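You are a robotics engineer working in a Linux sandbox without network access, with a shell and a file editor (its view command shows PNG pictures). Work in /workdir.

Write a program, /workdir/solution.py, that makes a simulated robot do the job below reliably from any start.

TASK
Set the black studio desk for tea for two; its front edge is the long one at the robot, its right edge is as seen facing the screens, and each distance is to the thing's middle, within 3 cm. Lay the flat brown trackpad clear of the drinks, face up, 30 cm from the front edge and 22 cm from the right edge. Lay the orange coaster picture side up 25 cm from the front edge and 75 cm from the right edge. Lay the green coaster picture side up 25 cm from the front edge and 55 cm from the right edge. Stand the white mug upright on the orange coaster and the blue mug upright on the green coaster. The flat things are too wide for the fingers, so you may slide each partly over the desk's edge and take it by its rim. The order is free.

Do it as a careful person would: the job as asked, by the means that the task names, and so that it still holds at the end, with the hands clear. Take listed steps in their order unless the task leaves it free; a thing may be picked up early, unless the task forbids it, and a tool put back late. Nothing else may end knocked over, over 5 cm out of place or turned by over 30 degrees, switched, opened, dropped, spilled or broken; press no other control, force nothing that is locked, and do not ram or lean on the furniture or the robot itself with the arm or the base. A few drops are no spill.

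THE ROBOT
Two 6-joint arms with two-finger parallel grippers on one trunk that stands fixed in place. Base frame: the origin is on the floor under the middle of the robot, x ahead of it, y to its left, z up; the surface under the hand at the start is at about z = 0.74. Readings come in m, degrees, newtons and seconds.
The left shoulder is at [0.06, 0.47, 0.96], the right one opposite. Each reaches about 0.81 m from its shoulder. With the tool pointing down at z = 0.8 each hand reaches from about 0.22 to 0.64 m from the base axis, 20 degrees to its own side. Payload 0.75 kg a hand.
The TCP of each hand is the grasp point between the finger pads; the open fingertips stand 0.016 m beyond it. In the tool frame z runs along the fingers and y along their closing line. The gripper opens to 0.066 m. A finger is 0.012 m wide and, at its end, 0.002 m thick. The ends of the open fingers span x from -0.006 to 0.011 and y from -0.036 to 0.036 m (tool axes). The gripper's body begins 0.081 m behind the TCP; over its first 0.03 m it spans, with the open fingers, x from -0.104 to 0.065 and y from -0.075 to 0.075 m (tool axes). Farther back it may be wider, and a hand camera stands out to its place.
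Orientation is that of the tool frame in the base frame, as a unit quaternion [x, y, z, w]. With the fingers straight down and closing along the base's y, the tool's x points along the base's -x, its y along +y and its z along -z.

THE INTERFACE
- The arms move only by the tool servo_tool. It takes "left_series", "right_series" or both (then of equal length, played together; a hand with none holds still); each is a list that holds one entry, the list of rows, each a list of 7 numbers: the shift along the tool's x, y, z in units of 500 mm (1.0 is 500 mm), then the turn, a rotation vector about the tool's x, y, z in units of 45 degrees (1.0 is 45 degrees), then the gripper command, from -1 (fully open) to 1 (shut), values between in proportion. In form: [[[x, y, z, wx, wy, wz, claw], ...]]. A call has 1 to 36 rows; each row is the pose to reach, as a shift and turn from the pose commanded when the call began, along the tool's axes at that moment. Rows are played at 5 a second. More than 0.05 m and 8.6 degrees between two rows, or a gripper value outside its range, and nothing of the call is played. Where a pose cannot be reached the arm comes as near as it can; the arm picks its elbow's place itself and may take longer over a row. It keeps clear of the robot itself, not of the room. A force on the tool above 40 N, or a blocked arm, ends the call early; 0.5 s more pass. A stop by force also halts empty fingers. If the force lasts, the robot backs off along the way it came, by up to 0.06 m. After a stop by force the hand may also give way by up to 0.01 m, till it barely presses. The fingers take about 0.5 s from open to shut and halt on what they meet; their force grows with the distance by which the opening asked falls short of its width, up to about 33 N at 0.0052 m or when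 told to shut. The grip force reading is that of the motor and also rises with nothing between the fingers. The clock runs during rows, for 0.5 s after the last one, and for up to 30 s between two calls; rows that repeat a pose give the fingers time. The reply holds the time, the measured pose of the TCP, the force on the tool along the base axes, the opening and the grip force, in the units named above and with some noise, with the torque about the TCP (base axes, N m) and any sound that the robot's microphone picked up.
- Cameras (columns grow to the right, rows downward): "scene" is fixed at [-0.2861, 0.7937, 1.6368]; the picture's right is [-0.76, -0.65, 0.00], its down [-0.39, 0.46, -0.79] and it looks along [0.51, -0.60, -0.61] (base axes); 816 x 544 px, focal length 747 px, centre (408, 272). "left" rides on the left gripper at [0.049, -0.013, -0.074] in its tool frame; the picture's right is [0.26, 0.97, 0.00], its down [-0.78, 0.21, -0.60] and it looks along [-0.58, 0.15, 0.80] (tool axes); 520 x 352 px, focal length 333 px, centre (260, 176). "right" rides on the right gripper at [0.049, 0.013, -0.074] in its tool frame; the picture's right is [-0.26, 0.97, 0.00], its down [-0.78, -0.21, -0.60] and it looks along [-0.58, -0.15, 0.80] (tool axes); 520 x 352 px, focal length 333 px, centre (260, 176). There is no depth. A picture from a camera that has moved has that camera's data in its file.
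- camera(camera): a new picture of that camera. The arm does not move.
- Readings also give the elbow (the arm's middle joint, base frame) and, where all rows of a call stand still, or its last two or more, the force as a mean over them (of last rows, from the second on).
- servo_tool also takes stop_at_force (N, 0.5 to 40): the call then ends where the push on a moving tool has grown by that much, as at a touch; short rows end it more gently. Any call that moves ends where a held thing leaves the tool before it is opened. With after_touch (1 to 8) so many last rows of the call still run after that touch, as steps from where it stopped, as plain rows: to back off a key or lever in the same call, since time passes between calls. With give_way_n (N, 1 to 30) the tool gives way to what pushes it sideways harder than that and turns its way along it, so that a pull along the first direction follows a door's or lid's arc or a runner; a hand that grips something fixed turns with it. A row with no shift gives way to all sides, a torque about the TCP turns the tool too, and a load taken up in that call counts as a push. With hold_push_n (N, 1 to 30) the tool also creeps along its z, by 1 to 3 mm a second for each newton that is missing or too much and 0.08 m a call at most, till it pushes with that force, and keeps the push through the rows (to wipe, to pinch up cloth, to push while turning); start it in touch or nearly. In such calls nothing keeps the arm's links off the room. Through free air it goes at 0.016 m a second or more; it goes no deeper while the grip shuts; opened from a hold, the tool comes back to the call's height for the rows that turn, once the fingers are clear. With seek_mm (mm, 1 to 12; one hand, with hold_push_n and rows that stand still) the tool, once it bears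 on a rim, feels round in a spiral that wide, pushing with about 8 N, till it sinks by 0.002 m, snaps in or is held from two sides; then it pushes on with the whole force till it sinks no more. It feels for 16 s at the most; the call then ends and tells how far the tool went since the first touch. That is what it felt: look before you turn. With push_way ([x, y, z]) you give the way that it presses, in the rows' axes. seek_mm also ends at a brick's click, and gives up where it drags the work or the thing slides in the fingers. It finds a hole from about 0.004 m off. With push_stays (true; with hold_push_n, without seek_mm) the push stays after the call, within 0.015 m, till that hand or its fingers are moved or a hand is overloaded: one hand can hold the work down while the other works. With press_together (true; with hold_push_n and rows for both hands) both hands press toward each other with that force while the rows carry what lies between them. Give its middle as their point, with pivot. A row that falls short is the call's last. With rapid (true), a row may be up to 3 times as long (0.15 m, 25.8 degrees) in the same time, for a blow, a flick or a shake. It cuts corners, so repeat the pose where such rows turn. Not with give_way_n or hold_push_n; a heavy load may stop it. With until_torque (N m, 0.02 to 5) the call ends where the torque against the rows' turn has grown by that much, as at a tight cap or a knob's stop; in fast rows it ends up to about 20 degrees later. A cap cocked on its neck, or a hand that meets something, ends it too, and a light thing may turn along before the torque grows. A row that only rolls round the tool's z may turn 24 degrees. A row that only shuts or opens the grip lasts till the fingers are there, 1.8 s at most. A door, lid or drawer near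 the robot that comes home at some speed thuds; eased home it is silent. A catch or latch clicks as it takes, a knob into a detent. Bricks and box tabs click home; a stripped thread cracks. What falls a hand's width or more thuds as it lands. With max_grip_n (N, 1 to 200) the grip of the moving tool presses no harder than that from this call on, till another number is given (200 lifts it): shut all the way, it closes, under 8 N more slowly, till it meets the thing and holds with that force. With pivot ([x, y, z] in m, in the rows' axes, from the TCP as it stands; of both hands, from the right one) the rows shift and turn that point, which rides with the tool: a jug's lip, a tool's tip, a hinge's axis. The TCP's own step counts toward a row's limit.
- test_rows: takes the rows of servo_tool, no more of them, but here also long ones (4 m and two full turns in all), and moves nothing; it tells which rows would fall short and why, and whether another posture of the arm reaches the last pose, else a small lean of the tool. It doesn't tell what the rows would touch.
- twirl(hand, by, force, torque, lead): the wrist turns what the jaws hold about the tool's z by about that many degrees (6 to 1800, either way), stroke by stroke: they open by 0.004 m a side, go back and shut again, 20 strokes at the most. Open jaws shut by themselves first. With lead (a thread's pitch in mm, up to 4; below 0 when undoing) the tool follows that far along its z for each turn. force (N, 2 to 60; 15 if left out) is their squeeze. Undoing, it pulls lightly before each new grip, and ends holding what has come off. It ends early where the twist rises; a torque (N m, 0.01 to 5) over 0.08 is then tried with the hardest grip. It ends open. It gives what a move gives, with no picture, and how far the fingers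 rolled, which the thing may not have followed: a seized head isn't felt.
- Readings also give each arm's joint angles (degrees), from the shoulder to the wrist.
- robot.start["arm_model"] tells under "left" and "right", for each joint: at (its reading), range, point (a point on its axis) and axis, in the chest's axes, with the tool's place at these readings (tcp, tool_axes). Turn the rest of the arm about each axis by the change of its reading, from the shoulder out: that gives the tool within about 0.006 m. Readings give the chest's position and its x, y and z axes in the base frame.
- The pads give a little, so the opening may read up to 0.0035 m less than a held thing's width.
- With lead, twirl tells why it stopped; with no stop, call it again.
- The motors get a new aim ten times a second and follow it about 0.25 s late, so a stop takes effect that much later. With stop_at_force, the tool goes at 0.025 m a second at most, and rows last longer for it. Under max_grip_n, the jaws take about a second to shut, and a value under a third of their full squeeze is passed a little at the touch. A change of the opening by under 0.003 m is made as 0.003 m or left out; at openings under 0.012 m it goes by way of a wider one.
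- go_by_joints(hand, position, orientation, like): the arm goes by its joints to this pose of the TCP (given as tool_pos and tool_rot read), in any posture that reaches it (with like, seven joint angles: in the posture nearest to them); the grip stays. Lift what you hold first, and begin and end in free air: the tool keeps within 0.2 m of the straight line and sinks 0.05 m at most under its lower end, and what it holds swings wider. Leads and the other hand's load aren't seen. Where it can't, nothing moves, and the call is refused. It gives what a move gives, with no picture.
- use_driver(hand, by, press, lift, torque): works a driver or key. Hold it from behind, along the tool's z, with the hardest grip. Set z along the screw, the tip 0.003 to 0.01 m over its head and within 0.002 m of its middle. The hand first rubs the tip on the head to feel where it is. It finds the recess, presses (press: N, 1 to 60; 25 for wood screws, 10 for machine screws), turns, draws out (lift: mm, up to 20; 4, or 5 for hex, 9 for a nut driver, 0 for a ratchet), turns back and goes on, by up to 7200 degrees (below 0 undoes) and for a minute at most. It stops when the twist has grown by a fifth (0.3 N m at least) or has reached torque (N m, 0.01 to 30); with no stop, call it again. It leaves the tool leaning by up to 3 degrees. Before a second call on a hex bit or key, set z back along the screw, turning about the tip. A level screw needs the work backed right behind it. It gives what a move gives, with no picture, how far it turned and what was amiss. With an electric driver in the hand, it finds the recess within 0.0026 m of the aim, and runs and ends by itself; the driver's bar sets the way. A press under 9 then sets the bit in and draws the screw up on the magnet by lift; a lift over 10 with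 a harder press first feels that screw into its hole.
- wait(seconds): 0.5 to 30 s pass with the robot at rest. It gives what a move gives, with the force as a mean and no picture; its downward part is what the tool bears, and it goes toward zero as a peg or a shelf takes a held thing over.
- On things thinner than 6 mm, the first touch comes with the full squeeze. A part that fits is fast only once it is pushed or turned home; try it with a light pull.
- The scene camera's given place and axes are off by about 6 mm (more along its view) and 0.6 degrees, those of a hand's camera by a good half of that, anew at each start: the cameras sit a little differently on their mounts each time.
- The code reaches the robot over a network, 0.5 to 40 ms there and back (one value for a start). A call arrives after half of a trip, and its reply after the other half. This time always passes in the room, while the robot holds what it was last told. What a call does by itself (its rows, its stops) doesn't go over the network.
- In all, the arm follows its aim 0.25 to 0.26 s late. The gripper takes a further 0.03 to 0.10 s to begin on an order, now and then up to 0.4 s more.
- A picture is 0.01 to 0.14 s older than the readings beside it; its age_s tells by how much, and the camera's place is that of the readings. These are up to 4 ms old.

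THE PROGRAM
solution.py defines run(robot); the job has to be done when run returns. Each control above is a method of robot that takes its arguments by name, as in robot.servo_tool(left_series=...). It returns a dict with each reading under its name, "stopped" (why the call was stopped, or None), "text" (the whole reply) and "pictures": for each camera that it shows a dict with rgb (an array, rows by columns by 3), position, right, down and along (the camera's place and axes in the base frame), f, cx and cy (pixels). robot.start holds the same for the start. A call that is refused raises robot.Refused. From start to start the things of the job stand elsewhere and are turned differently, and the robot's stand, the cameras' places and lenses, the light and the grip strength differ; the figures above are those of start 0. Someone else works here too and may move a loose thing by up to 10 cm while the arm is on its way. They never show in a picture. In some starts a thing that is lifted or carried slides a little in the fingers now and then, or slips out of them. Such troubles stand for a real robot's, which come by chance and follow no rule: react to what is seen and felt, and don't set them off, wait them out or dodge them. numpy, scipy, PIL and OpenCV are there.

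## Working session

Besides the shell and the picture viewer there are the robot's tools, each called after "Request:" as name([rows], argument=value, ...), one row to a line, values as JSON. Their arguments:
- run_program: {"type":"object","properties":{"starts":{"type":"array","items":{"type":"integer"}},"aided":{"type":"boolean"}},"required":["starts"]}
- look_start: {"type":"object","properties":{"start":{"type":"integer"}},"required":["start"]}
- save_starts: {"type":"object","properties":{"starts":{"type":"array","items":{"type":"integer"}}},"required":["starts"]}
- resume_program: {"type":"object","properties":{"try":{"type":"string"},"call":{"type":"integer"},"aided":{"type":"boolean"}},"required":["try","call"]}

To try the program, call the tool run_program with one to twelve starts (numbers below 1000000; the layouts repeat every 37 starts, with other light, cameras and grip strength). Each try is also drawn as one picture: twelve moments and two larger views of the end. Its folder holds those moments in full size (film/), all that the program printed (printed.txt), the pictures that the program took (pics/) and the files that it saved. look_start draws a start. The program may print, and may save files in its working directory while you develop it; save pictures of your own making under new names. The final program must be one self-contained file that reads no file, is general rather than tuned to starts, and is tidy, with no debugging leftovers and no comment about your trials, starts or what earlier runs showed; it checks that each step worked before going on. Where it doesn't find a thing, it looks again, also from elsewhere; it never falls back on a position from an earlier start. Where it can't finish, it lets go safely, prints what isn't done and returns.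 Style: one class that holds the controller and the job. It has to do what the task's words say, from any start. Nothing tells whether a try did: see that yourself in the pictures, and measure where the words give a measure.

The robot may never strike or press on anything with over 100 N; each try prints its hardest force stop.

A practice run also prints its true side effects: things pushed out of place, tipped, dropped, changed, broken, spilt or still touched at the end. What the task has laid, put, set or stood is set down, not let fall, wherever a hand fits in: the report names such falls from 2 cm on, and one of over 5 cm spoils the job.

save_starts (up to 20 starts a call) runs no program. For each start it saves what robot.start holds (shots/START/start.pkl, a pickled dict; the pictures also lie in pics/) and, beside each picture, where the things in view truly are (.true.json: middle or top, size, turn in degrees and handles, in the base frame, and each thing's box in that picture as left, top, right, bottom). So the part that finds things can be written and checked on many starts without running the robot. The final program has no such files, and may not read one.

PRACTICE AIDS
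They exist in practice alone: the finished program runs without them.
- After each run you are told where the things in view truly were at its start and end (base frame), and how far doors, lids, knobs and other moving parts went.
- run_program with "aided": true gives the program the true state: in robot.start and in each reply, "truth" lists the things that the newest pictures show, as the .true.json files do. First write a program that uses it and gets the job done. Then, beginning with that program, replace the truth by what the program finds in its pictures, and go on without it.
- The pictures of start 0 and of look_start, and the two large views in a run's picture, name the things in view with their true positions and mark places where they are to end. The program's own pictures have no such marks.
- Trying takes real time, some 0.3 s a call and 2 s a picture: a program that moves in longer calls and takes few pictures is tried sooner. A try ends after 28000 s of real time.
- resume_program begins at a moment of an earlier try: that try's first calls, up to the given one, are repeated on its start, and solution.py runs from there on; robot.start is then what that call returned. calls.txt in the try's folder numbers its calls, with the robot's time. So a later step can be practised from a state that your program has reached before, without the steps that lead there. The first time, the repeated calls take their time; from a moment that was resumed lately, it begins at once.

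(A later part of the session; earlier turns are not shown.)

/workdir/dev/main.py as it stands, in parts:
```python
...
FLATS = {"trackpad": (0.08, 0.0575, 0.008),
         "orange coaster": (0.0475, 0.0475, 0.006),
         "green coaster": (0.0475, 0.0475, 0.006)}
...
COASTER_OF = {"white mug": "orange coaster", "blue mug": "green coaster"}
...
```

Request:
run_program(starts=[39,54,63,41,45,49], aided=true)

```text
start 39: the program ran to its end; ended at 349 s after 272 calls; force stops 0; side effects: none; picture: runs/017_start39/film.png
truly, at the start (base frame, m): trackpad middle [0.311, -0.252, 0.744], turned -93.0 degrees; studio desk top top [0.605, 0.09, 0.74], turned -90.0 degrees; printed coaster middle [0.391, 0.161, 0.743], turned -107.0 degrees; printed coaster middle [0.334, -0.03, 0.743], turned -63.0 degrees; mug middle [0.491, 0.438, 0.787], turned -11.0 degrees; mug middle [0.556, -0.157, 0.787], turned -170.0 degrees; stream music knob middle [0.352, 0.36, 0.779], turned to 135.0 degrees (shut 0.0, open 270.0); stream alerts knob middle [0.302, 0.36, 0.779], turned to 135.0 degrees (shut 0.0, open 270.0); stream voice knob middle [0.352, 0.41, 0.779], turned to 0.0 degrees (shut 0.0, open 270.0); stream game knob middle [0.302, 0.41, 0.779], turned to 135.0 degrees (shut 0.0, open 270.0); stream break button middle [0.32, 0.472, 0.773], slid to -0.0 (shut 0.0, open 0.003); backup drive plug middle [0.75, -0.148, 0.79], turned 82.0 degrees; stream outro button middle [0.289, 0.472, 0.773], slid to -0.0 (shut 0.0, open 0.003); stream controller middle [0.322, 0.465, 0.755], turned -90.0 degrees; enter key middle [0.722, -0.06, 0.753], slid to -0.0 (shut 0.0, open 0.003); stream screen button middle [0.32, 0.508, 0.773], slid to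 -0.0 (shut 0.0, open 0.003)
truly, at the end (base frame, m): trackpad middle [0.554, -0.331, 0.744], turned -93.0 degrees; studio desk top top [0.605, 0.09, 0.74], turned -90.0 degrees; printed coaster middle [0.504, 0.201, 0.743], turned -105.0 degrees; printed coaster middle [0.505, -0.002, 0.743], turned -63.0 degrees; mug middle [0.521, 0.205, 0.793], turned 9.0 degrees; mug middle [0.49, -0.004, 0.793], turned -176.0 degrees; stream alerts knob middle [0.302, 0.36, 0.779], turned to 135.0 degrees (shut 0.0, open 270.0); stream game knob middle [0.302, 0.41, 0.779], turned to 135.0 degrees (shut 0.0, open 270.0); stream music knob middle [0.352, 0.36, 0.779], turned to 135.0 degrees (shut 0.0, open 270.0); stream voice knob middle [0.352, 0.41, 0.779], turned to 0.0 degrees (shut 0.0, open 270.0); stream outro button middle [0.289, 0.472, 0.773], slid to -0.0 (shut 0.0, open 0.003); stream break button middle [0.32, 0.472, 0.773], slid to -0.0 (shut 0.0, open 0.003); stream intro button middle [0.289, 0.508, 0.773], slid to -0.0 (shut 0.0, open 0.003); stream controller middle [0.322, 0.465, 0.755], turned -90.0 degrees; stream screen button middle [0.32, 0.508, 0.773], slid to -0.0 (shut 0.0, open 0.003); stream clip button middle [0.289, 0.544, 0.773], slid to -0.0 (shut 0.0, open 0.003)
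truly, parts that move: stream music knob turns from 0 (shut) to 270 (open) degrees: 135 at the start, 135 to 135 on the way, 135 at the end; stream alerts knob turns from 0 (shut) to 270 (open) degrees: 135 at the start, 135 to 135 on the way, 135 at the end; stream voice knob turns from 0 (shut) to 270 (open) degrees: 0 at the start, 0 to 0 on the way, 0 at the end; stream game knob turns from 0 (shut) to 270 (open) degrees: 135 at the start, 135 to 135 on the way, 135 at the end; stream break button slides from 0 (shut) to 3 (open) mm: -0 at the start, -0 to -0 on the way, -0 at the end; stream outro button slides from 0 (shut) to 3 (open) mm: -0 at the start, -0 to -0 on the way, -0 at the end; enter key slides from 0 (shut) to 3 (open) mm: -0 at the start, -0 to -0 on the way, -0 at the end; stream screen button slides from 0 (shut) to 3 (open) mm: -0 at the start, -0 to -0 on the way, -0 at the end
Done: the trackpad is 0.7 cm from its place.
Done: the orange coaster is 0.2 cm from its place.
Done: the green coaster is 0.2 cm from its place.
Done: the white mug is 0.4 cm from its place.
Done: the blue mug is 0.3 cm from its place.

start 54: the program ran to its end; ended at 338 s after 269 calls; force stops 0; side effects: none; picture: runs/017_start54/film.png
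truly, at the start (base frame, m): trackpad middle [0.412, -0.288, 0.744], turned -93.0 degrees; studio desk top top [0.655, 0.09, 0.74], turned -90.0 degrees; printed coaster middle [0.363, 0.144, 0.743], turned 2.0 degrees; printed coaster middle [0.367, 0.004, 0.743], turned -86.0 degrees; mug middle [0.577, 0.335, 0.787], turned -131.0 degrees; mug middle [0.622, -0.138, 0.787], turned 23.0 degrees; stream alerts knob middle [0.352, 0.36, 0.779], turned to 135.0 degrees (shut 0.0, open 270.0); stream music knob middle [0.402, 0.36, 0.779], turned to 135.0 degrees (shut 0.0, open 270.0); stream game knob middle [0.352, 0.41, 0.779], turned to 135.0 degrees (shut 0.0, open 270.0); stream voice knob middle [0.402, 0.41, 0.779], turned to 0.0 degrees (shut 0.0, open 270.0); stream outro button middle [0.339, 0.472, 0.773], slid to -0.0 (shut 0.0, open 0.003); stream break button middle [0.37, 0.472, 0.773], slid to -0.0 (shut 0.0, open 0.003); stream controller middle [0.372, 0.465, 0.755], turned -90.0 degrees
truly, at the end (base frame, m): trackpad middle [0.599, -0.326, 0.744], turned -91.0 degrees; studio desk top top [0.655, 0.09, 0.74], turned -90.0 degrees; printed coaster middle [0.552, 0.186, 0.743], turned 2.0 degrees; printed coaster middle [0.549, -0.003, 0.743], turned -86.0 degrees; mug middle [0.539, 0.177, 0.793], turned -128.0 degrees; mug middle [0.563, -0.007, 0.793], turned -12.0 degrees; stream alerts knob middle [0.352, 0.36, 0.779], turned to 135.0 degrees (shut 0.0, open 270.0); stream game knob middle [0.352, 0.41, 0.779], turned to 135.0 degrees (shut 0.0, open 270.0); stream outro button middle [0.339, 0.472, 0.773], slid to -0.0 (shut 0.0, open 0.003); stream music knob middle [0.402, 0.36, 0.779], turned to 135.0 degrees (shut 0.0, open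 270.0); stream voice knob middle [0.402, 0.41, 0.779], turned to 0.0 degrees (shut 0.0, open 270.0); stream break button middle [0.37, 0.472, 0.773], slid to -0.0 (shut 0.0, open 0.003); stream intro button middle [0.339, 0.508, 0.773], slid to -0.0 (shut 0.0, open 0.003); stream controller middle [0.372, 0.465, 0.755], turned -90.0 degrees; stream screen button middle [0.37, 0.508, 0.773], slid to -0.0 (shut 0.0, open 0.003)
truly, parts that move: stream alerts knob turns from 0 (shut) to 270 (open) degrees: 135 at the start, 135 to 135 on the way, 135 at the end; stream music knob turns from 0 (shut) to 270 (open) degrees: 135 at the start, 135 to 135 on the way, 135 at the end; stream game knob turns from 0 (shut) to 270 (open) degrees: 135 at the start, 135 to 135 on the way, 135 at the end; stream voice knob turns from 0 (shut) to 270 (open) degrees: 0 at the start, 0 to 0 on the way, 0 at the end; stream outro button slides from 0 (shut) to 3 (open) mm: -0 at the start, -0 to -0 on the way, -0 at the end; stream break button slides from 0 (shut) to 3 (open) mm: -0 at the start, -0 to -0 on the way, -0 at the end; stream screen button slides from 0 (shut) to 3 (open) mm: -0 at the start, -0 to -0 on the way, -0 at the end; stream intro button slides from 0 (shut) to 3 (open) mm: -0 at the start, -0 to -0 on the way, -0 at the end
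Done: the trackpad is 0.4 cm from its place.
Done: the orange coaster is 1.5 cm from its place.
Done: the green coaster is 0.6 cm from its place.
Done: the white mug is 0.5 cm from its place.
Done: the blue mug is 0.2 cm from its place.

start 63: the program ran to its end; ended at 401 s after 304 calls; force stops 0; side effects: none; picture: runs/017_start63/film.png
truly, at the start (base frame, m): trackpad middle [0.316, -0.309, 0.744], turned -93.0 degrees; studio desk top top [0.605, 0.04, 0.74], turned -90.0 degrees; printed coaster middle [0.352, 0.101, 0.743], turned -174.0 degrees; printed coaster middle [0.302, -0.068, 0.743], turned 149.0 degrees; mug middle [0.467, 0.314, 0.787], turned 71.0 degrees; mug middle [0.597, -0.217, 0.787], turned 112.0 degrees; stream music knob middle [0.352, 0.31, 0.779], turned to 135.0 degrees (shut 0.0, open 270.0); stream alerts knob middle [0.302, 0.31, 0.779], turned to 135.0 degrees (shut 0.0, open 270.0); stream voice knob middle [0.352, 0.36, 0.779], turned to 0.0 degrees (shut 0.0, open 270.0); stream game knob middle [0.302, 0.36, 0.779], turned to 135.0 degrees (shut 0.0, open 270.0); stream break button middle [0.32, 0.422, 0.773], slid to -0.0 (shut 0.0, open 0.003); stream outro button middle [0.289, 0.422, 0.773], slid to -0.0 (shut 0.0, open 0.003); stream controller middle [0.322, 0.415, 0.755], turned -90.0 degrees; stream screen button middle [0.32, 0.458, 0.773], slid to -0.0 (shut 0.0, open 0.003); stream intro button middle [0.289, 0.458, 0.773], slid to -0.0 (shut 0.0, open 0.003); mixer main fader middle [0.71, 0.265, 0.85], slid to -0.0 (shut 0.0, open 0.06)
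truly, at the end (base frame, m): trackpad middle [0.549, -0.382, 0.744], turned -92.0 degrees; studio desk top top [0.605, 0.04, 0.74], turned -90.0 degrees; printed coaster middle [0.503, 0.155, 0.743], turned -173.0 degrees; printed coaster middle [0.505, -0.043, 0.743], turned 149.0 degrees; mug middle [0.507, 0.162, 0.793], turned 83.0 degrees; mug middle [0.49, -0.036, 0.793], turned 137.0 degrees; stream game knob middle [0.302, 0.36, 0.779], turned to 135.0 degrees (shut 0.0, open 270.0); stream voice knob middle [0.352, 0.36, 0.779], turned to 0.0 degrees (shut 0.0, open 270.0); stream alerts knob middle [0.302, 0.31, 0.779], turned to 135.0 degrees (shut 0.0, open 270.0); stream outro button middle [0.289, 0.422, 0.773], slid to -0.0 (shut 0.0, open 0.003); stream break button middle [0.32, 0.422, 0.773], slid to -0.0 (shut 0.0, open 0.003); stream music knob middle [0.352, 0.31, 0.779], turned to 135.0 degrees (shut 0.0, open 270.0); stream intro button middle [0.289, 0.458, 0.773], slid to -0.0 (shut 0.0, open 0.003); stream screen button middle [0.32, 0.458, 0.773], slid to -0.0 (shut 0.0, open 0.003); stream controller middle [0.322, 0.415, 0.755], turned -90.0 degrees; stream clip button middle [0.289, 0.494, 0.773], slid to -0.0 (shut 0.0, open 0.003)
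truly, parts that move: stream music knob turns from 0 (shut) to 270 (open) degrees: 135 at the start, 135 to 135 on the way, 135 at the end; stream alerts knob turns from 0 (shut) to 270 (open) degrees: 135 at the start, 135 to 135 on the way, 135 at the end; stream voice knob turns from 0 (shut) to 270 (open) degrees: 0 at the start, 0 to 0 on the way, 0 at the end; stream game knob turns from 0 (shut) to 270 (open) degrees: 135 at the start, 135 to 135 on the way, 135 at the end; stream break button slides from 0 (shut) to 3 (open) mm: -0 at the start, -0 to -0 on the way, -0 at the end; stream outro button slides from 0 (shut) to 3 (open) mm: -0 at the start, -0 to -0 on the way, -0 at the end; stream screen button slides from 0 (shut) to 3 (open) mm: -0 at the start, -0 to -0 on the way, -0 at the end; stream intro button slides from 0 (shut) to 3 (open) mm: -0 at the start, -0 to -0 on the way, -0 at the end
Done: the trackpad is 0.4 cm from its place.
Done: the orange coaster is 0.7 cm from its place.
Done: the green coaster is 0.8 cm from its place.
Done: the white mug is 0.8 cm from its place.
Done: the blue mug is 0.3 cm from its place.

start 41: the program ran to its end; ended at 268 s after 209 calls; force stops 0; side effects: none; picture: runs/017_start41/film.png
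truly, at the start (base frame, m): trackpad middle [0.38, -0.223, 0.744], turned -93.0 degrees; studio desk top top [0.605, 0.14, 0.74], turned -90.0 degrees; printed coaster middle [0.345, 0.186, 0.743], turned 23.0 degrees; printed coaster middle [0.296, 0.05, 0.743], turned 171.0 degrees; mug middle [0.608, 0.46, 0.787], turned 78.0 degrees; mug middle [0.532, -0.088, 0.787], turned 152.0 degrees; stream music knob middle [0.352, 0.41, 0.779], turned to 135.0 degrees (shut 0.0, open 270.0); stream alerts knob middle [0.302, 0.41, 0.779], turned to 135.0 degrees (shut 0.0, open 270.0); stream voice knob middle [0.352, 0.46, 0.779], turned to 0.0 degrees (shut 0.0, open 270.0); stream game knob middle [0.302, 0.46, 0.779], turned to 135.0 degrees (shut 0.0, open 270.0); mixer main fader middle [0.71, 0.365, 0.85], slid to -0.0 (shut 0.0, open 0.06); stream break button middle [0.32, 0.522, 0.773], slid to -0.0 (shut 0.0, open 0.003); stream controller middle [0.322, 0.515, 0.755], turned -90.0 degrees; stream outro button middle [0.289, 0.522, 0.773], slid to -0.0 (shut 0.0, open 0.003); space bar middle [0.69, 0.15, 0.753], slid to -0.0 (shut 0.0, open 0.003); typing key z middle [0.711, 0.247, 0.753], slid to -0.0 (shut 0.0, open 0.002)
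truly, at the end (base frame, m): trackpad middle [0.547, -0.28, 0.744], turned -93.0 degrees; studio desk top top [0.605, 0.14, 0.74], turned -90.0 degrees; printed coaster middle [0.499, 0.245, 0.743], turned 22.0 degrees; printed coaster middle [0.5, 0.047, 0.743], turned 172.0 degrees; mug middle [0.505, 0.258, 0.793], turned 72.0 degrees; mug middle [0.48, 0.049, 0.793], turned 162.0 degrees; stream alerts knob middle [0.302, 0.41, 0.779], turned to 135.0 degrees (shut 0.0, open 270.0); stream music knob middle [0.352, 0.41, 0.779], turned to 135.0 degrees (shut 0.0, open 270.0); stream game knob middle [0.302, 0.46, 0.779], turned to 135.0 degrees (shut 0.0, open 270.0); stream voice knob middle [0.352, 0.46, 0.779], turned to 0.0 degrees (shut 0.0, open 270.0); stream outro button middle [0.289, 0.522, 0.773], slid to -0.0 (shut 0.0, open 0.003); stream break button middle [0.32, 0.522, 0.773], slid to -0.0 (shut 0.0, open 0.003); stream controller middle [0.322, 0.515, 0.755], turned -90.0 degrees; stream intro button middle [0.289, 0.558, 0.773], slid to -0.0 (shut 0.0, open 0.003); stream screen button middle [0.32, 0.558, 0.773], slid to -0.0 (shut 0.0, open 0.003); stream clip button middle [0.289, 0.594, 0.773], slid to -0.0 (shut 0.0, open 0.003)
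truly, parts that move: stream music knob turns from 0 (shut) to 270 (open) degrees: 135 at the start, 135 to 135 on the way, 135 at the end; stream alerts knob turns from 0 (shut) to 270 (open) degrees: 135 at the start, 135 to 135 on the way, 135 at the end; stream voice knob turns from 0 (shut) to 270 (open) degrees: 0 at the start, 0 to 0 on the way, 0 at the end; stream game knob turns from 0 (shut) to 270 (open) degrees: 135 at the start, 135 to 135 on the way, 135 at the end; mixer main fader slides from 0 (shut) to 60 (open) mm: -0 at the start, -0 to -0 on the way, -0 at the end; stream break button slides from 0 (shut) to 3 (open) mm: -0 at the start, -0 to -0 on the way, -0 at the end; stream outro button slides from 0 (shut) to 3 (open) mm: -0 at the start, -0 to -0 on the way, -0 at the end; space bar slides from 0 (shut) to 3 (open) mm: -0 at the start, -0 to -0 on the way, -0 at the end
Done: the trackpad is 0.5 cm from its place.
Done: the orange coaster is 0.5 cm from its place.
Done: the green coaster is 0.5 cm from its place.
Done: the white mug is 0.3 cm from its place.
Done: the blue mug is 0.3 cm from its place.

start 45: the program ran to its end; ended at 342 s after 265 calls; force stops 2, the hardest at 40 N; side effects: none; picture: runs/017_start45/film.png
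truly, at the start (base frame, m): trackpad middle [0.376, -0.207, 0.744], turned -93.0 degrees; studio desk top top [0.655, 0.14, 0.74], turned -90.0 degrees; printed coaster middle [0.425, 0.196, 0.743], turned 151.0 degrees; printed coaster middle [0.445, 0.051, 0.743], turned 16.0 degrees; mug middle [0.607, 0.412, 0.787], turned 26.0 degrees; mug middle [0.574, -0.098, 0.787], turned -169.0 degrees; stream alerts knob middle [0.352, 0.41, 0.779], turned to 135.0 degrees (shut 0.0, open 270.0); stream music knob middle [0.402, 0.41, 0.779], turned to 135.0 degrees (shut 0.0, open 270.0); stream game knob middle [0.352, 0.46, 0.779], turned to 135.0 degrees (shut 0.0, open 270.0); stream voice knob middle [0.402, 0.46, 0.779], turned to 0.0 degrees (shut 0.0, open 270.0); stream break button middle [0.37, 0.522, 0.773], slid to -0.0 (shut 0.0, open 0.003); stream controller middle [0.372, 0.515, 0.755], turned -90.0 degrees; backup drive plug middle [0.8, -0.098, 0.79], turned 82.0 degrees; enter key middle [0.772, -0.01, 0.753], slid to -0.0 (shut 0.0, open 0.003)
truly, at the end (base frame, m): trackpad middle [0.598, -0.279, 0.744], turned -92.0 degrees; studio desk top top [0.655, 0.14, 0.74], turned -90.0 degrees; printed coaster middle [0.553, 0.251, 0.743], turned 151.0 degrees; printed coaster middle [0.562, 0.054, 0.743], turned 13.0 degrees; mug middle [0.555, 0.255, 0.793], turned 37.0 degrees; mug middle [0.547, 0.043, 0.793], turned -154.0 degrees; stream alerts knob middle [0.352, 0.41, 0.779], turned to 135.0 degrees (shut 0.0, open 270.0); stream game knob middle [0.352, 0.46, 0.779], turned to 135.0 degrees (shut 0.0, open 270.0); stream music knob middle [0.402, 0.41, 0.779], turned to 135.0 degrees (shut 0.0, open 270.0); stream voice knob middle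 [0.402, 0.46, 0.779], turned to 0.0 degrees (shut 0.0, open 270.0); stream controller middle [0.372, 0.515, 0.755], turned -90.0 degrees
truly, parts that move: stream alerts knob turns from 0 (shut) to 270 (open) degrees: 135 at the start, 135 to 135 on the way, 135 at the end; stream music knob turns from 0 (shut) to 270 (open) degrees: 135 at the start, 135 to 135 on the way, 135 at the end; stream game knob turns from 0 (shut) to 270 (open) degrees: 135 at the start, 135 to 135 on the way, 135 at the end; stream voice knob turns from 0 (shut) to 270 (open) degrees: 0 at the start, 0 to 0 on the way, 0 at the end; stream break button slides from 0 (shut) to 3 (open) mm: -0 at the start, -0 to -0 on the way, -0 at the end; enter key slides from 0 (shut) to 3 (open) mm: -0 at the start, -0 to -0 on the way, -0 at the end; mixer main fader slides from 0 (shut) to 60 (open) mm: -0 at the start, -0 to -0 on the way, -0 at the end; mixer voice fader slides from 0 (shut) to 60 (open) mm: -0 at the start, -0 to -0 on the way, -0 at the end
Done: the trackpad is 0.5 cm from its place.
Done: the orange coaster is 0.1 cm from its place.
Done: the green coaster is 1.0 cm from its place.
Done: the white mug is 0.9 cm from its place.
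Done: the blue mug is 0.1 cm from its place.

start 49: the program ran to its end; ended at 287 s after 217 calls; force stops 0; side effects: none; picture: runs/017_start49/film.png
truly, at the start (base frame, m): trackpad middle [0.31, -0.294, 0.744], turned -93.0 degrees; printed coaster middle [0.295, 0.167, 0.743], turned -84.0 degrees; printed coaster middle [0.315, 0.003, 0.743], turned -178.0 degrees; mug middle [0.511, 0.381, 0.787], turned 145.0 degrees; mug middle [0.461, -0.165, 0.787], turned -122.0 degrees; stream music knob middle [0.352, 0.36, 0.779], turned to 135.0 degrees (shut 0.0, open 270.0); stream voice knob middle [0.352, 0.41, 0.779], turned to 0.0 degrees (shut 0.0, open 270.0); stream game knob middle [0.302, 0.41, 0.779], turned to 135.0 degrees (shut 0.0, open 270.0); stream break button middle [0.32, 0.472, 0.773], slid to -0.0 (shut 0.0, open 0.003); stream controller middle [0.322, 0.465, 0.755], turned -90.0 degrees; mixer main fader middle [0.71, 0.315, 0.85], slid to -0.0 (shut 0.0, open 0.06); stream outro button middle [0.289, 0.472, 0.773], slid to -0.0 (shut 0.0, open 0.003); space bar middle [0.69, 0.1, 0.753], slid to -0.0 (shut 0.0, open 0.003); typing key z middle [0.711, 0.197, 0.753], slid to -0.0 (shut 0.0, open 0.002); typing key x middle [0.711, 0.175, 0.753], slid to -0.0 (shut 0.0, open 0.002); stream screen button middle [0.32, 0.508, 0.773], slid to -0.0 (shut 0.0, open 0.003)
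truly, at the end (base frame, m): trackpad middle [0.554, -0.328, 0.744], turned -93.0 degrees; studio desk top top [0.605, 0.09, 0.74], turned -90.0 degrees; printed coaster middle [0.499, 0.196, 0.743], turned -87.0 degrees; printed coaster middle [0.496, -0.003, 0.743], turned -179.0 degrees; mug middle [0.481, 0.206, 0.793], turned 158.0 degrees; mug middle [0.486, -0.015, 0.793], turned -122.0 degrees; stream game knob middle [0.302, 0.41, 0.779], turned to 135.0 degrees (shut 0.0, open 270.0); stream voice knob middle [0.352, 0.41, 0.779], turned to 0.0 degrees (shut 0.0, open 270.0); stream outro button middle [0.289, 0.472, 0.773], slid to -0.0 (shut 0.0, open 0.003); stream break button middle [0.32, 0.472, 0.773], slid to -0.0 (shut 0.0, open 0.003); stream intro button middle [0.289, 0.508, 0.773], slid to -0.0 (shut 0.0, open 0.003); stream controller middle [0.322, 0.465, 0.755], turned -90.0 degrees; stream screen button middle [0.32, 0.508, 0.773], slid to -0.0 (shut 0.0, open 0.003); stream clip button middle [0.289, 0.544, 0.773], slid to -0.0 (shut 0.0, open 0.003); stream camera button middle [0.32, 0.544, 0.773], slid to -0.0 (shut 0.0, open 0.003); stream chat button middle [0.289, 0.58, 0.773], slid to -0.0 (shut 0.0, open 0.003)
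truly, parts that move: stream music knob turns from 0 (shut) to 270 (open) degrees: 135 at the start, 135 to 135 on the way, 135 at the end; stream voice knob turns from 0 (shut) to 270 (open) degrees: 0 at the start, 0 to 0 on the way, 0 at the end; stream game knob turns from 0 (shut) to 270 (open) degrees: 135 at the start, 135 to 135 on the way, 135 at the end; stream break button slides from 0 (shut) to 3 (open) mm: -0 at the start, -0 to -0 on the way, -0 at the end; mixer main fader slides from 0 (shut) to 60 (open) mm: -0 at the start, -0 to -0 on the way, -0 at the end; stream outro button slides from 0 (shut) to 3 (open) mm: -0 at the start, -0 to -0 on the way, -0 at the end; space bar slides from 0 (shut) to 3 (open) mm: -0 at the start, -0 to -0 on the way, -0 at the end; typing key z slides from 0 (shut) to 2 (open) mm: -0 at the start, -0 to -0 on the way, -0 at the end
Done: the trackpad is 0.5 cm from its place.
Done: the orange coaster is 0.5 cm from its place.
Done: the green coaster is 0.3 cm from its place.
Done: the white mug is 0.6 cm from its place.
Done: the blue mug is 0.2 cm from its place.
```

```bash
cd /workdir; python3 dev/carry.py runs/017_* | sed -E 's/ [ogt][lr][0-9]+F[0-9]+//g'; for d in runs/017_*; do echo "$d $(grep -E '^   slip|^PLAN.*mug|FORCED' $d/trace.txt | sed -E 's/^PLAN (white|blue) mug.*/|\1/; s/   slip //; s/   FORCED DROP.*/DROP/' | tr '\n' ' ')"; done; grep -n -B12 -A6 "stopped" runs/017_start45/trace.txt | cut -c1-175
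```

```text
017_start39: wl5(top 31 slip 31 tilt 6 F20) wl5(top 25 slip 1 tilt 6 F23) wl0(top 33 slip 4 tilt 3 F22) br20(top 23 slip 24 tilt 5 F31) br25(top 27 slip 5 tilt 2 F31)
017_start41: wl5(top 25 slip 34 tilt 8 F26) wl0(top 30 slip 5 tilt 7 F24) br35(top 33 slip 70 tilt 2 F25) br35(top 37 slip 1 tilt 3 F26)
017_start45: wl10(top 28 slip 26 tilt 10 F20) wl5(top 11 slip 4 tilt 10 F26) br25(top 30 slip 105 tilt 2 F34) bl30(top 46 slip 2 tilt 5 F39) bl30(top 23 slip 0 tilt 9 F36) bl35(top 30 slip 4 tilt 3 F36)
017_start49: wl0(top 32 slip 32 tilt 3 F22) wl0(top 28 slip 2 tilt 3 F22) br20(top 35 slip 37 tilt 3 F21) br20(top 30 slip 0 tilt 3 F28)
017_start54: wl5(top 31 slip 32 tilt 2 F25) wl5(top 26 slip 6 tilt 3 F26) wl5(top 33 slip 4 tilt 3 F23) br30(top 31 slip 89 tilt 7 F26) br35(top 35 slip 3 tilt 4 F33)
017_start63: wl10(top 30 slip 97 tilt 3 F20) wl0(top 34 slip 5 tilt 3 F24) wl10(top 34 slip 7 tilt 4 F32) wl10(top 33 slip 7 tilt 3 F26) br15(top 27 slip 21 tilt 5 F28) br20(top 24 slip 2 tilt 2 F32)
runs/017_start39 |white 2 2 2 2 DROP 4 32 |white 0 |white 0 0 0 0 0 0 0 |blue 4 4 4 DROP 18 |blue 0 2 2 
runs/017_start41 |white 2 2 2 DROP 28 |white 0 0 0 0 0 0 |blue 0 0 DROP 30 |blue 0 0 0 0 0 
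runs/017_start45 |white 0 0 0 DROP 24 |white 0 4 4 4 |blue 0 0 DROP 38 |blue 0 |blue 0 |blue 0 2 2 2 2 2 
runs/017_start49 |white 0 0 DROP 28 |white 0 0 0 0 0 |blue 0 DROP 36 |blue 0 0 0 0 0 
runs/017_start54 |white 2 2 DROP 22 |white 0 2 2 2 2 2 2 |white 0 0 0 2 2 2 |blue 6 DROP 16 |blue 0 0 0 0 0 0 
runs/017_start63 |white 14 DROP 18 |white 0 0 0 0 |white 0 0 0 0 0 |white 8 8 6 6 6 6 |blue 2 2 2 2 DROP 22 |blue 0 0 0 
144-   mv l  [503  -6 862 -15  30] lack [-1  0 -1] F [-19  23   1] w 0.0428 q [ 47 -18  56  46] [504 -52] (-164.0, 0, 0.74) 
145-look 30 t219 l [503  -6 862 -15  30] | blu t 13/16 c0.0 s0 [-5  9] | gre t 32/32 c0.6 s1 [-7  8]
146-   mv l  [518  -8 817 -15  30] lack [-2 -1 -1] F [-20  23   2] w 0.0428 q [ 42 -18  54  46] [504 -52] (-164.0, 0, 0.74) 
147-look 31 t221 l [518  -8 816 -15  30] | blu t 17/19 c0.7 s0 [-5  9] | gre t 29/29 c0.6 s0 [-7  7]
148-   mv l {'opening': 0} [519  -9 816 -15  30] lack None F [-20  26   2] w 0.0075 q [ 42 -18  54  46] [508 -47] (-161.0, 0, 0.74) 
149-   slip 0
150-   mv l  [516  -3 817 -15  30] lack [ 3 -6 28] F [-7 10 -7] w 0.0071 q [ 42 -18  56  45] [506 -42] (-159.0, 1, 0.74) 
151-   mv l  [522 -12 863 -14  30] lack [ -3   3 -19] F [-24  31  -4] w 0.0071 q [ 34 -16  63  43] [512 -51] (-159.0, 2, 0.786) 
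152-   mv l  [517  -7 826 -15  30] lack [ 3 -2 18] F [ 13 -14  -4] w 0.0071 q [ 39 -17  58  44] [506 -45] (-159.0, 1, 0.749) 
153-   mv l  [520 -11 852 -15  30] lack [-1  2 -8] F [-19  23  -5] w 0.0071 q [ 35 -16  62  43] [510 -49] (-159.0, 1, 0.775) 
154-   mv l  [519  -9 839 -15  30] lack [1 0 5] F [ 16 -20  -1] w 0.0071 q [ 37 -16  60  44] [508 -49] (-160.0, 1, 0.762) 
155-   mv l  [518  -9 839 -15  30] lack [1 0 6] F [  8 -10  -6] w 0.0071 q [ 37 -16  60  44] [508 -48] (-160.0, 1, 0.762) 
156:   mv l  [519   3 824 -15  27] lack [ 7  3 21] F [-14  18  -3] w 0.0071 q [ 40 -16  59  43] [508 -36] (-160.0, 2, 0.746) stopped in row 2 (left hand): the force on the too
157-   mv l {'push': 4} [523  -1 822 -15  27] lack None F [ 0 -1  7] w 0.0071 q [ 40 -17  57  44] [512 -41] (-160.0, 1, 0.745) 
158-   mv l {'push': 4} [523  -1 822 -15  27] lack None F [0 0 6] w 0.0071 q [ 40 -17  57  44] [513 -41] (-160.0, 1, 0.745) 
159-   mv l {'opening': 0.043} [522  -2 819 -15  27] lack None F [-6  6  3] w 0.0432 q [ 40 -17  57  44] [510 -44] (-160.0, 5, 0.735) 
160-   mv l  [526  -7 871 -15  32] lack None F [ 16 -19  -3] w 0.0432 q [ 41 -17  56  44] [510 -44] (-160.0, 5, 0.735) 
161-   mv l  [517  -4 909 -15  32] lack [-2  0  1] F [ 17 -20  -3] w 0.0432 q [ 41 -18  61  44] [510 -44] (-160.0, 5, 0.735) 
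162-   mv l {'opening': 0.066} [516  -3 910 -15  32] lack None F [ 4 -4 -6] w 0.066 q [ 41 -17  61  43] [510 -44] (-160.0, 5, 0.735) 
--
165-   mv l  [487   7 925 -15  30] lack [  7  -4 -20] F [-16  20  -1] w 0.066 q [ 54 -17  58  46] [510 -44] (-160.0, 5, 0.735) 
166-   mv l  [501  -1 882 -15  30] lack [-1  2  2] F [-16  21   0] w 0.066 q [ 51 -18  55  46] [510 -44] (-160.0, 5, 0.735) 
167-look 33 t246 l [501  -1 882 -15  30] | blu t 16/17 c0.0 s0 [-7  6] | gre t 28/28 c0.6 s0 [-10   9]
168-   mv l  [508  -4 866 -15  30] lack [-1  3 -2] F [ 1 -3  4] w 0.0428 q [ 50 -18  53  47] [510 -44] (-160.0, 5, 0.735) 
169-look 34 t247 l [508  -4 866 -15  30] | blu t 15/17 c0.0 s0 [-7  6] | gre t 30/30 c0.6 s0 [-9  8]
170-   mv l  [519  -4 815 -15  30] lack [1 0 4] F [-19  21   4] w 0.0428 q [ 47 -18  50  47] [510 -44] (-160.0, 5, 0.735) 
171-   mv l  [520  -4 816 -15  30] lack [0 0 3] F [-18  22   2] w 0.0428 q [ 47 -18  50  47] [510 -44] (-160.0, 5, 0.735) 
172-look 35 t250 l [520  -4 816 -15  30] | blu t 14/19 c0.8 s0 [-8  6] | gre t 26/27 c0.6 s0 [-9  8]
173-   mv l {'opening': 0} [521  -3 813 -15  30] lack None F [-18  23   1] w 0.0065 q [ 47 -18  50  48] [513 -45] (-154.0, 9, 0.738) 
174-   slip 0
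175-   mv l  [518   2 812 -15  30] lack [ 3 -5 26] F [ 2 -2 -9] w 0.0065 q [ 46 -18  52  47] [510 -39] (-154.0, 7, 0.737) 
176-   mv l  [521  -1 838 -14  30] lack [ 0 -2  0] F [ -8   9 -10] w 0.0065 q [ 42 -17  57  45] [513 -42] (-154.0, 7, 0.763) 
177:   mv l  [522   5 830 -15  28] lack [5 8 7] F [-10  13  -3] w 0.0065 q [ 44 -17  55  44] [514 -36] (-154.0, 6, 0.756) stopped in row 2 (left hand): the force on the tool p
178-   mv l {'push': 4} [523   3 812 -15  28] lack None F [-11  13   5] w 0.0065 q [ 44 -17  53  45] [515 -38] (-154.0, 6, 0.737) 
179-   mv l {'push': 4} [524   2 812 -15  28] lack None F [-4  4  7] w 0.0065 q [ 44 -18  53  45] [516 -39] (-154.0, 7, 0.737) 
180-   mv l {'opening': 0.043} [525   2 811 -15  28] lack None F [-1  3  5] w 0.0432 q [ 44 -18  52  46] [519 -42] (-153.0, 1, 0.739) 
181-   mv l  [530  -4 861 -15  34] lack None F [ 8 -8 -6] w 0.0432 q [ 46 -18  52  46] [519 -42] (-152.0, 0, 0.74) 
182-   mv l  [516  -1 906 -15  34] lack [0 1 4] F [ 0  3 -9] w 0.0432 q [ 44 -20  60  45] [519 -42] (-152.0, 0, 0.74) 
183-   mv l {'opening': 0.066} [516  -2 912 -15  34] lack None F [ 22 -28   1] w 0.066 q [ 44 -19  59  45] [519 -42] (-152.0, 0, 0.74) 
```

```bash
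cd /workdir; cp dev/main.py solution.py; diff dev/main_v3.py dev/main.py | grep -c '^[<>]'; sed -n '/def footing/,/def unhidden/p;/def slippage/,/def bring/p' solution.py; python3 -m pyflakes solution.py 2>&1 | head; grep -n -i -E "truth|open\(|pickle|debug|trial" solution.py
```

```text
103
    def footing(self, name, places):
        """At each place: the height of the thing's base, and the way it can tilt off a flat thing's edge."""
        height, way = np.full(places.shape[:-1], DESK_Z), np.zeros(places.shape[:-1] + (2,))
        for flat in self.known & set(FLATS) if name in COASTER_OF else ():
            *half, thickness = FLATS[flat]
            x, y, turn = self.place(flat)
            local, firm = turned(places[..., :2] - (x, y), -turn), np.subtract(half, 0.01)
            outward = local - np.clip(local, -firm, firm)
            beyond = np.maximum(np.linalg.norm(outward, axis=-1) - 0.01, 0) / MUG_RADIUS
            height = np.where(beyond < 1.1, DESK_Z + thickness / (1 + beyond), height)
            way = np.where(beyond[..., None] < 1.1, turned(unit(outward), turn), way)
        return height, way

    def foot(self, name, places):
        return self.footing(name, places)[0]

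    def shape(self, name, places, eye):
        """For each place: points on the outline as seen from the eye, the outline's direction there,
        points that have the thing's colour and points just beside the thing."""
        height, way = self.footing(name, places)
        tilt = way * places[:, 2:]
        if name in FLATS:
            *half, thickness = FLATS[name]
            steps = np.linspace(-0.88, 0.88, 16)
            sides = [turned(np.c_[np.ones(16), steps], k * np.pi / 2) for k in range(4)]
            rim = np.vstack(sides) * half
            course = np.repeat([(0, 1, 0), (-1, 0, 0), (0, -1, 0), (1, 0, 0)], 16, 0)
            grid = np.stack(np.meshgrid(steps[::3], steps[::3]), -1).reshape(-1, 2) * half
            beside = (np.vstack(sides) * np.add(half, 0.009))[::2]
            rim, grid, beside = (np.c_[p, np.full(len(p), thickness)] for p in (rim, grid, beside))
            turn = places[:, 2:]
        else:
            toward = eye[:2] - places[:, :2] - tilt * (eye[2] - DESK_Z - GRIP_HEIGHT)
            turn = np.arctan2(toward[:, 1:], toward[:, :1])
            flank = np.arccos(np.minimum(MUG_RADIUS / np.linalg.norm(toward, axis=1, keepdims=True), 0.99))

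            def ring(radius, angle, level):
                return np.stack(np.broadcast_arrays(radius * np.cos(angle), radius * np.sin(angle), level), -1)

            far = np.pi + (np.pi - flank) * np.linspace(-0.9, 0.9, 20)
            near = flank * np.linspace(-0.8, 0.8, 12)
            flanks, heights = flank * np.repeat([-1, 1], 10), np.tile(np.linspace(0.012, 0.088, 10), 2)
            rim = np.hstack([ring(LIP_RADIUS[name], far, MUG_HEIGHT - 0.001), ring(0.0355, 0.7 * near, MUG_HEIGHT),
                             ring(0.0375, near, 0.002), ring(MUG_RADIUS, flanks, heights)])
            course = np.hstack([ring(1, np.hstack([far, 0.7 * near, near]) + np.pi / 2, 0), ring(0, flanks, 1)])
            grid = ring(MUG_RADIUS, np.tile(near[:, 1::3], 5), np.repeat(np.linspace(0.015, 0.08, 5), 4))
            beside = np.hstack([ring(0.048, far[:, ::2], MUG_HEIGHT), ring(0.048, flanks, heights)])
        origin = np.c_[places[:, :2] - tilt * GRIP_HEIGHT, height][:, None]
        stance = Rotation.from_rotvec(tilt @ [(0, 1, 0), (-1, 0, 0)]) * Rotation.from_rotvec(turn * (0, 0, 1))
        frame = stance.inv().as_matrix()
        return SimpleNamespace(rim=rim @ frame + origin, course=course @ frame,
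                               inside=grid @ frame + origin, beside=beside @ frame + origin)

    def outline(self, view, name):
        """The pixels of the thing's outline, where it was last."""
        return self.project(view, self.shape(name, self.place(name)[None], view.eye).rim[0])

    def unhidden(self, view, name):
    def slippage(self, mug, held):
        """How far the mug has slid down in the fingers since the view `held`, going by the edges of its lip."""
        place, drops = self.place(mug), np.arange(0, PINCH_DEPTH, 0.002)
        ring = heading(np.radians(np.arange(0, 360, 4)))
        band = place[:2] + np.vstack([radius * ring for radius in np.arange(0.026, 0.05, 0.001)])
        lip = np.c_[band, np.full(len(band), self.foot(mug, place) + MUG_HEIGHT)]
        pixels = self.project(held, lip - drops[:, None, None] * (0, 0, 1))
        views = held, self.glance(held.hand)
        # Blue stands out from the fingers, whereas white in their shade does not.
        if mug == "blue mug":
            images, mask = [self.likeness(view, mug) for view in views], held.frame
        else:
            images, mask = [np.sqrt(view.image) for view in views], held.open
        seen = (self.pick(mask, pixels) * self.pick(mask, pixels[0]))[..., None]
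        before, now = (np.dstack(np.gradient(cv2.GaussianBlur(image, (0, 0), 7), axis=(0, 1))) for image in images)
        before, now = self.pick(before, pixels[0]), self.pick(now, pixels) * seen
        match = (before * now).sum((1, 2)) / (np.linalg.norm(now, axis=(1, 2)) + 1e-9)
        return drops[match.argmax()]

    def bring(self, plan, grip, start):
python3.13: No module named pyflakes
```

```bash
cd /workdir; cat > dev/chk.py <<'E'
"""chk.py: reads the 'truly, at the end' lines pasted on stdin"""
E
ls runs/017_start45; cat runs/017_start45/printed.txt | head -20; ls runs/017_start45/film | head -20
```

```text
calls.txt
film
film.png
log.pkl
pics
printed.txt
solution.py
trace.txt
Done: the trackpad is 0.5 cm from its place.
Done: the orange coaster is 0.1 cm from its place.
Done: the green coaster is 1.0 cm from its place.
Done: the white mug is 0.9 cm from its place.
Done: the blue mug is 0.1 cm from its place.
00_0s.png
01_22s.png
02_46s.png
03_62s.png
04_86s.png
05_106s.png
06_133s.png
07_156s.png
08_206s.png
09_242s.png
10_300s.png
11_342s.png
```

```bash
cd /workdir; rm dev/chk.py; python3 - <<'E'
s=open('dev/main.py').read()
a='''        for flat in self.known & set(FLATS) if name in COASTER_OF else ():
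'''
b='''        if name in FLATS:
            return height, way
        for flat in self.known & set(FLATS):
'''
assert s.count(a)==1; s=s.replace(a,b)
a='''            beyond = np.maximum(np.linalg.norm(outward'''
assert s.count(a)==1; s=s.replace(a,'''            # How many radii the mug's axis lies beyond the edge.
'''+a)
open('dev/main.py','w').write(s)
import json,glob,collections
c=collections.Counter()
for f in glob.glob('shots/*/pics/000_*.true.json'):
    for t in json.load(open(f))['things']:
        if t['name'] in('trackpad','printed coaster','mug'): c[t['name'],t.get('tilt')]+=1
print(c)
E
cp dev/main.py solution.py; python3 -c "import solution"; rm -rf __pycache__; md5sum solution.py
```

```text
Counter({('printed coaster', 0): 222, ('mug', 0): 222, ('trackpad', 0): 108, ('trackpad', 1): 3})
987eddb5d60e4607045420e2aa085b6b  solution.py
```

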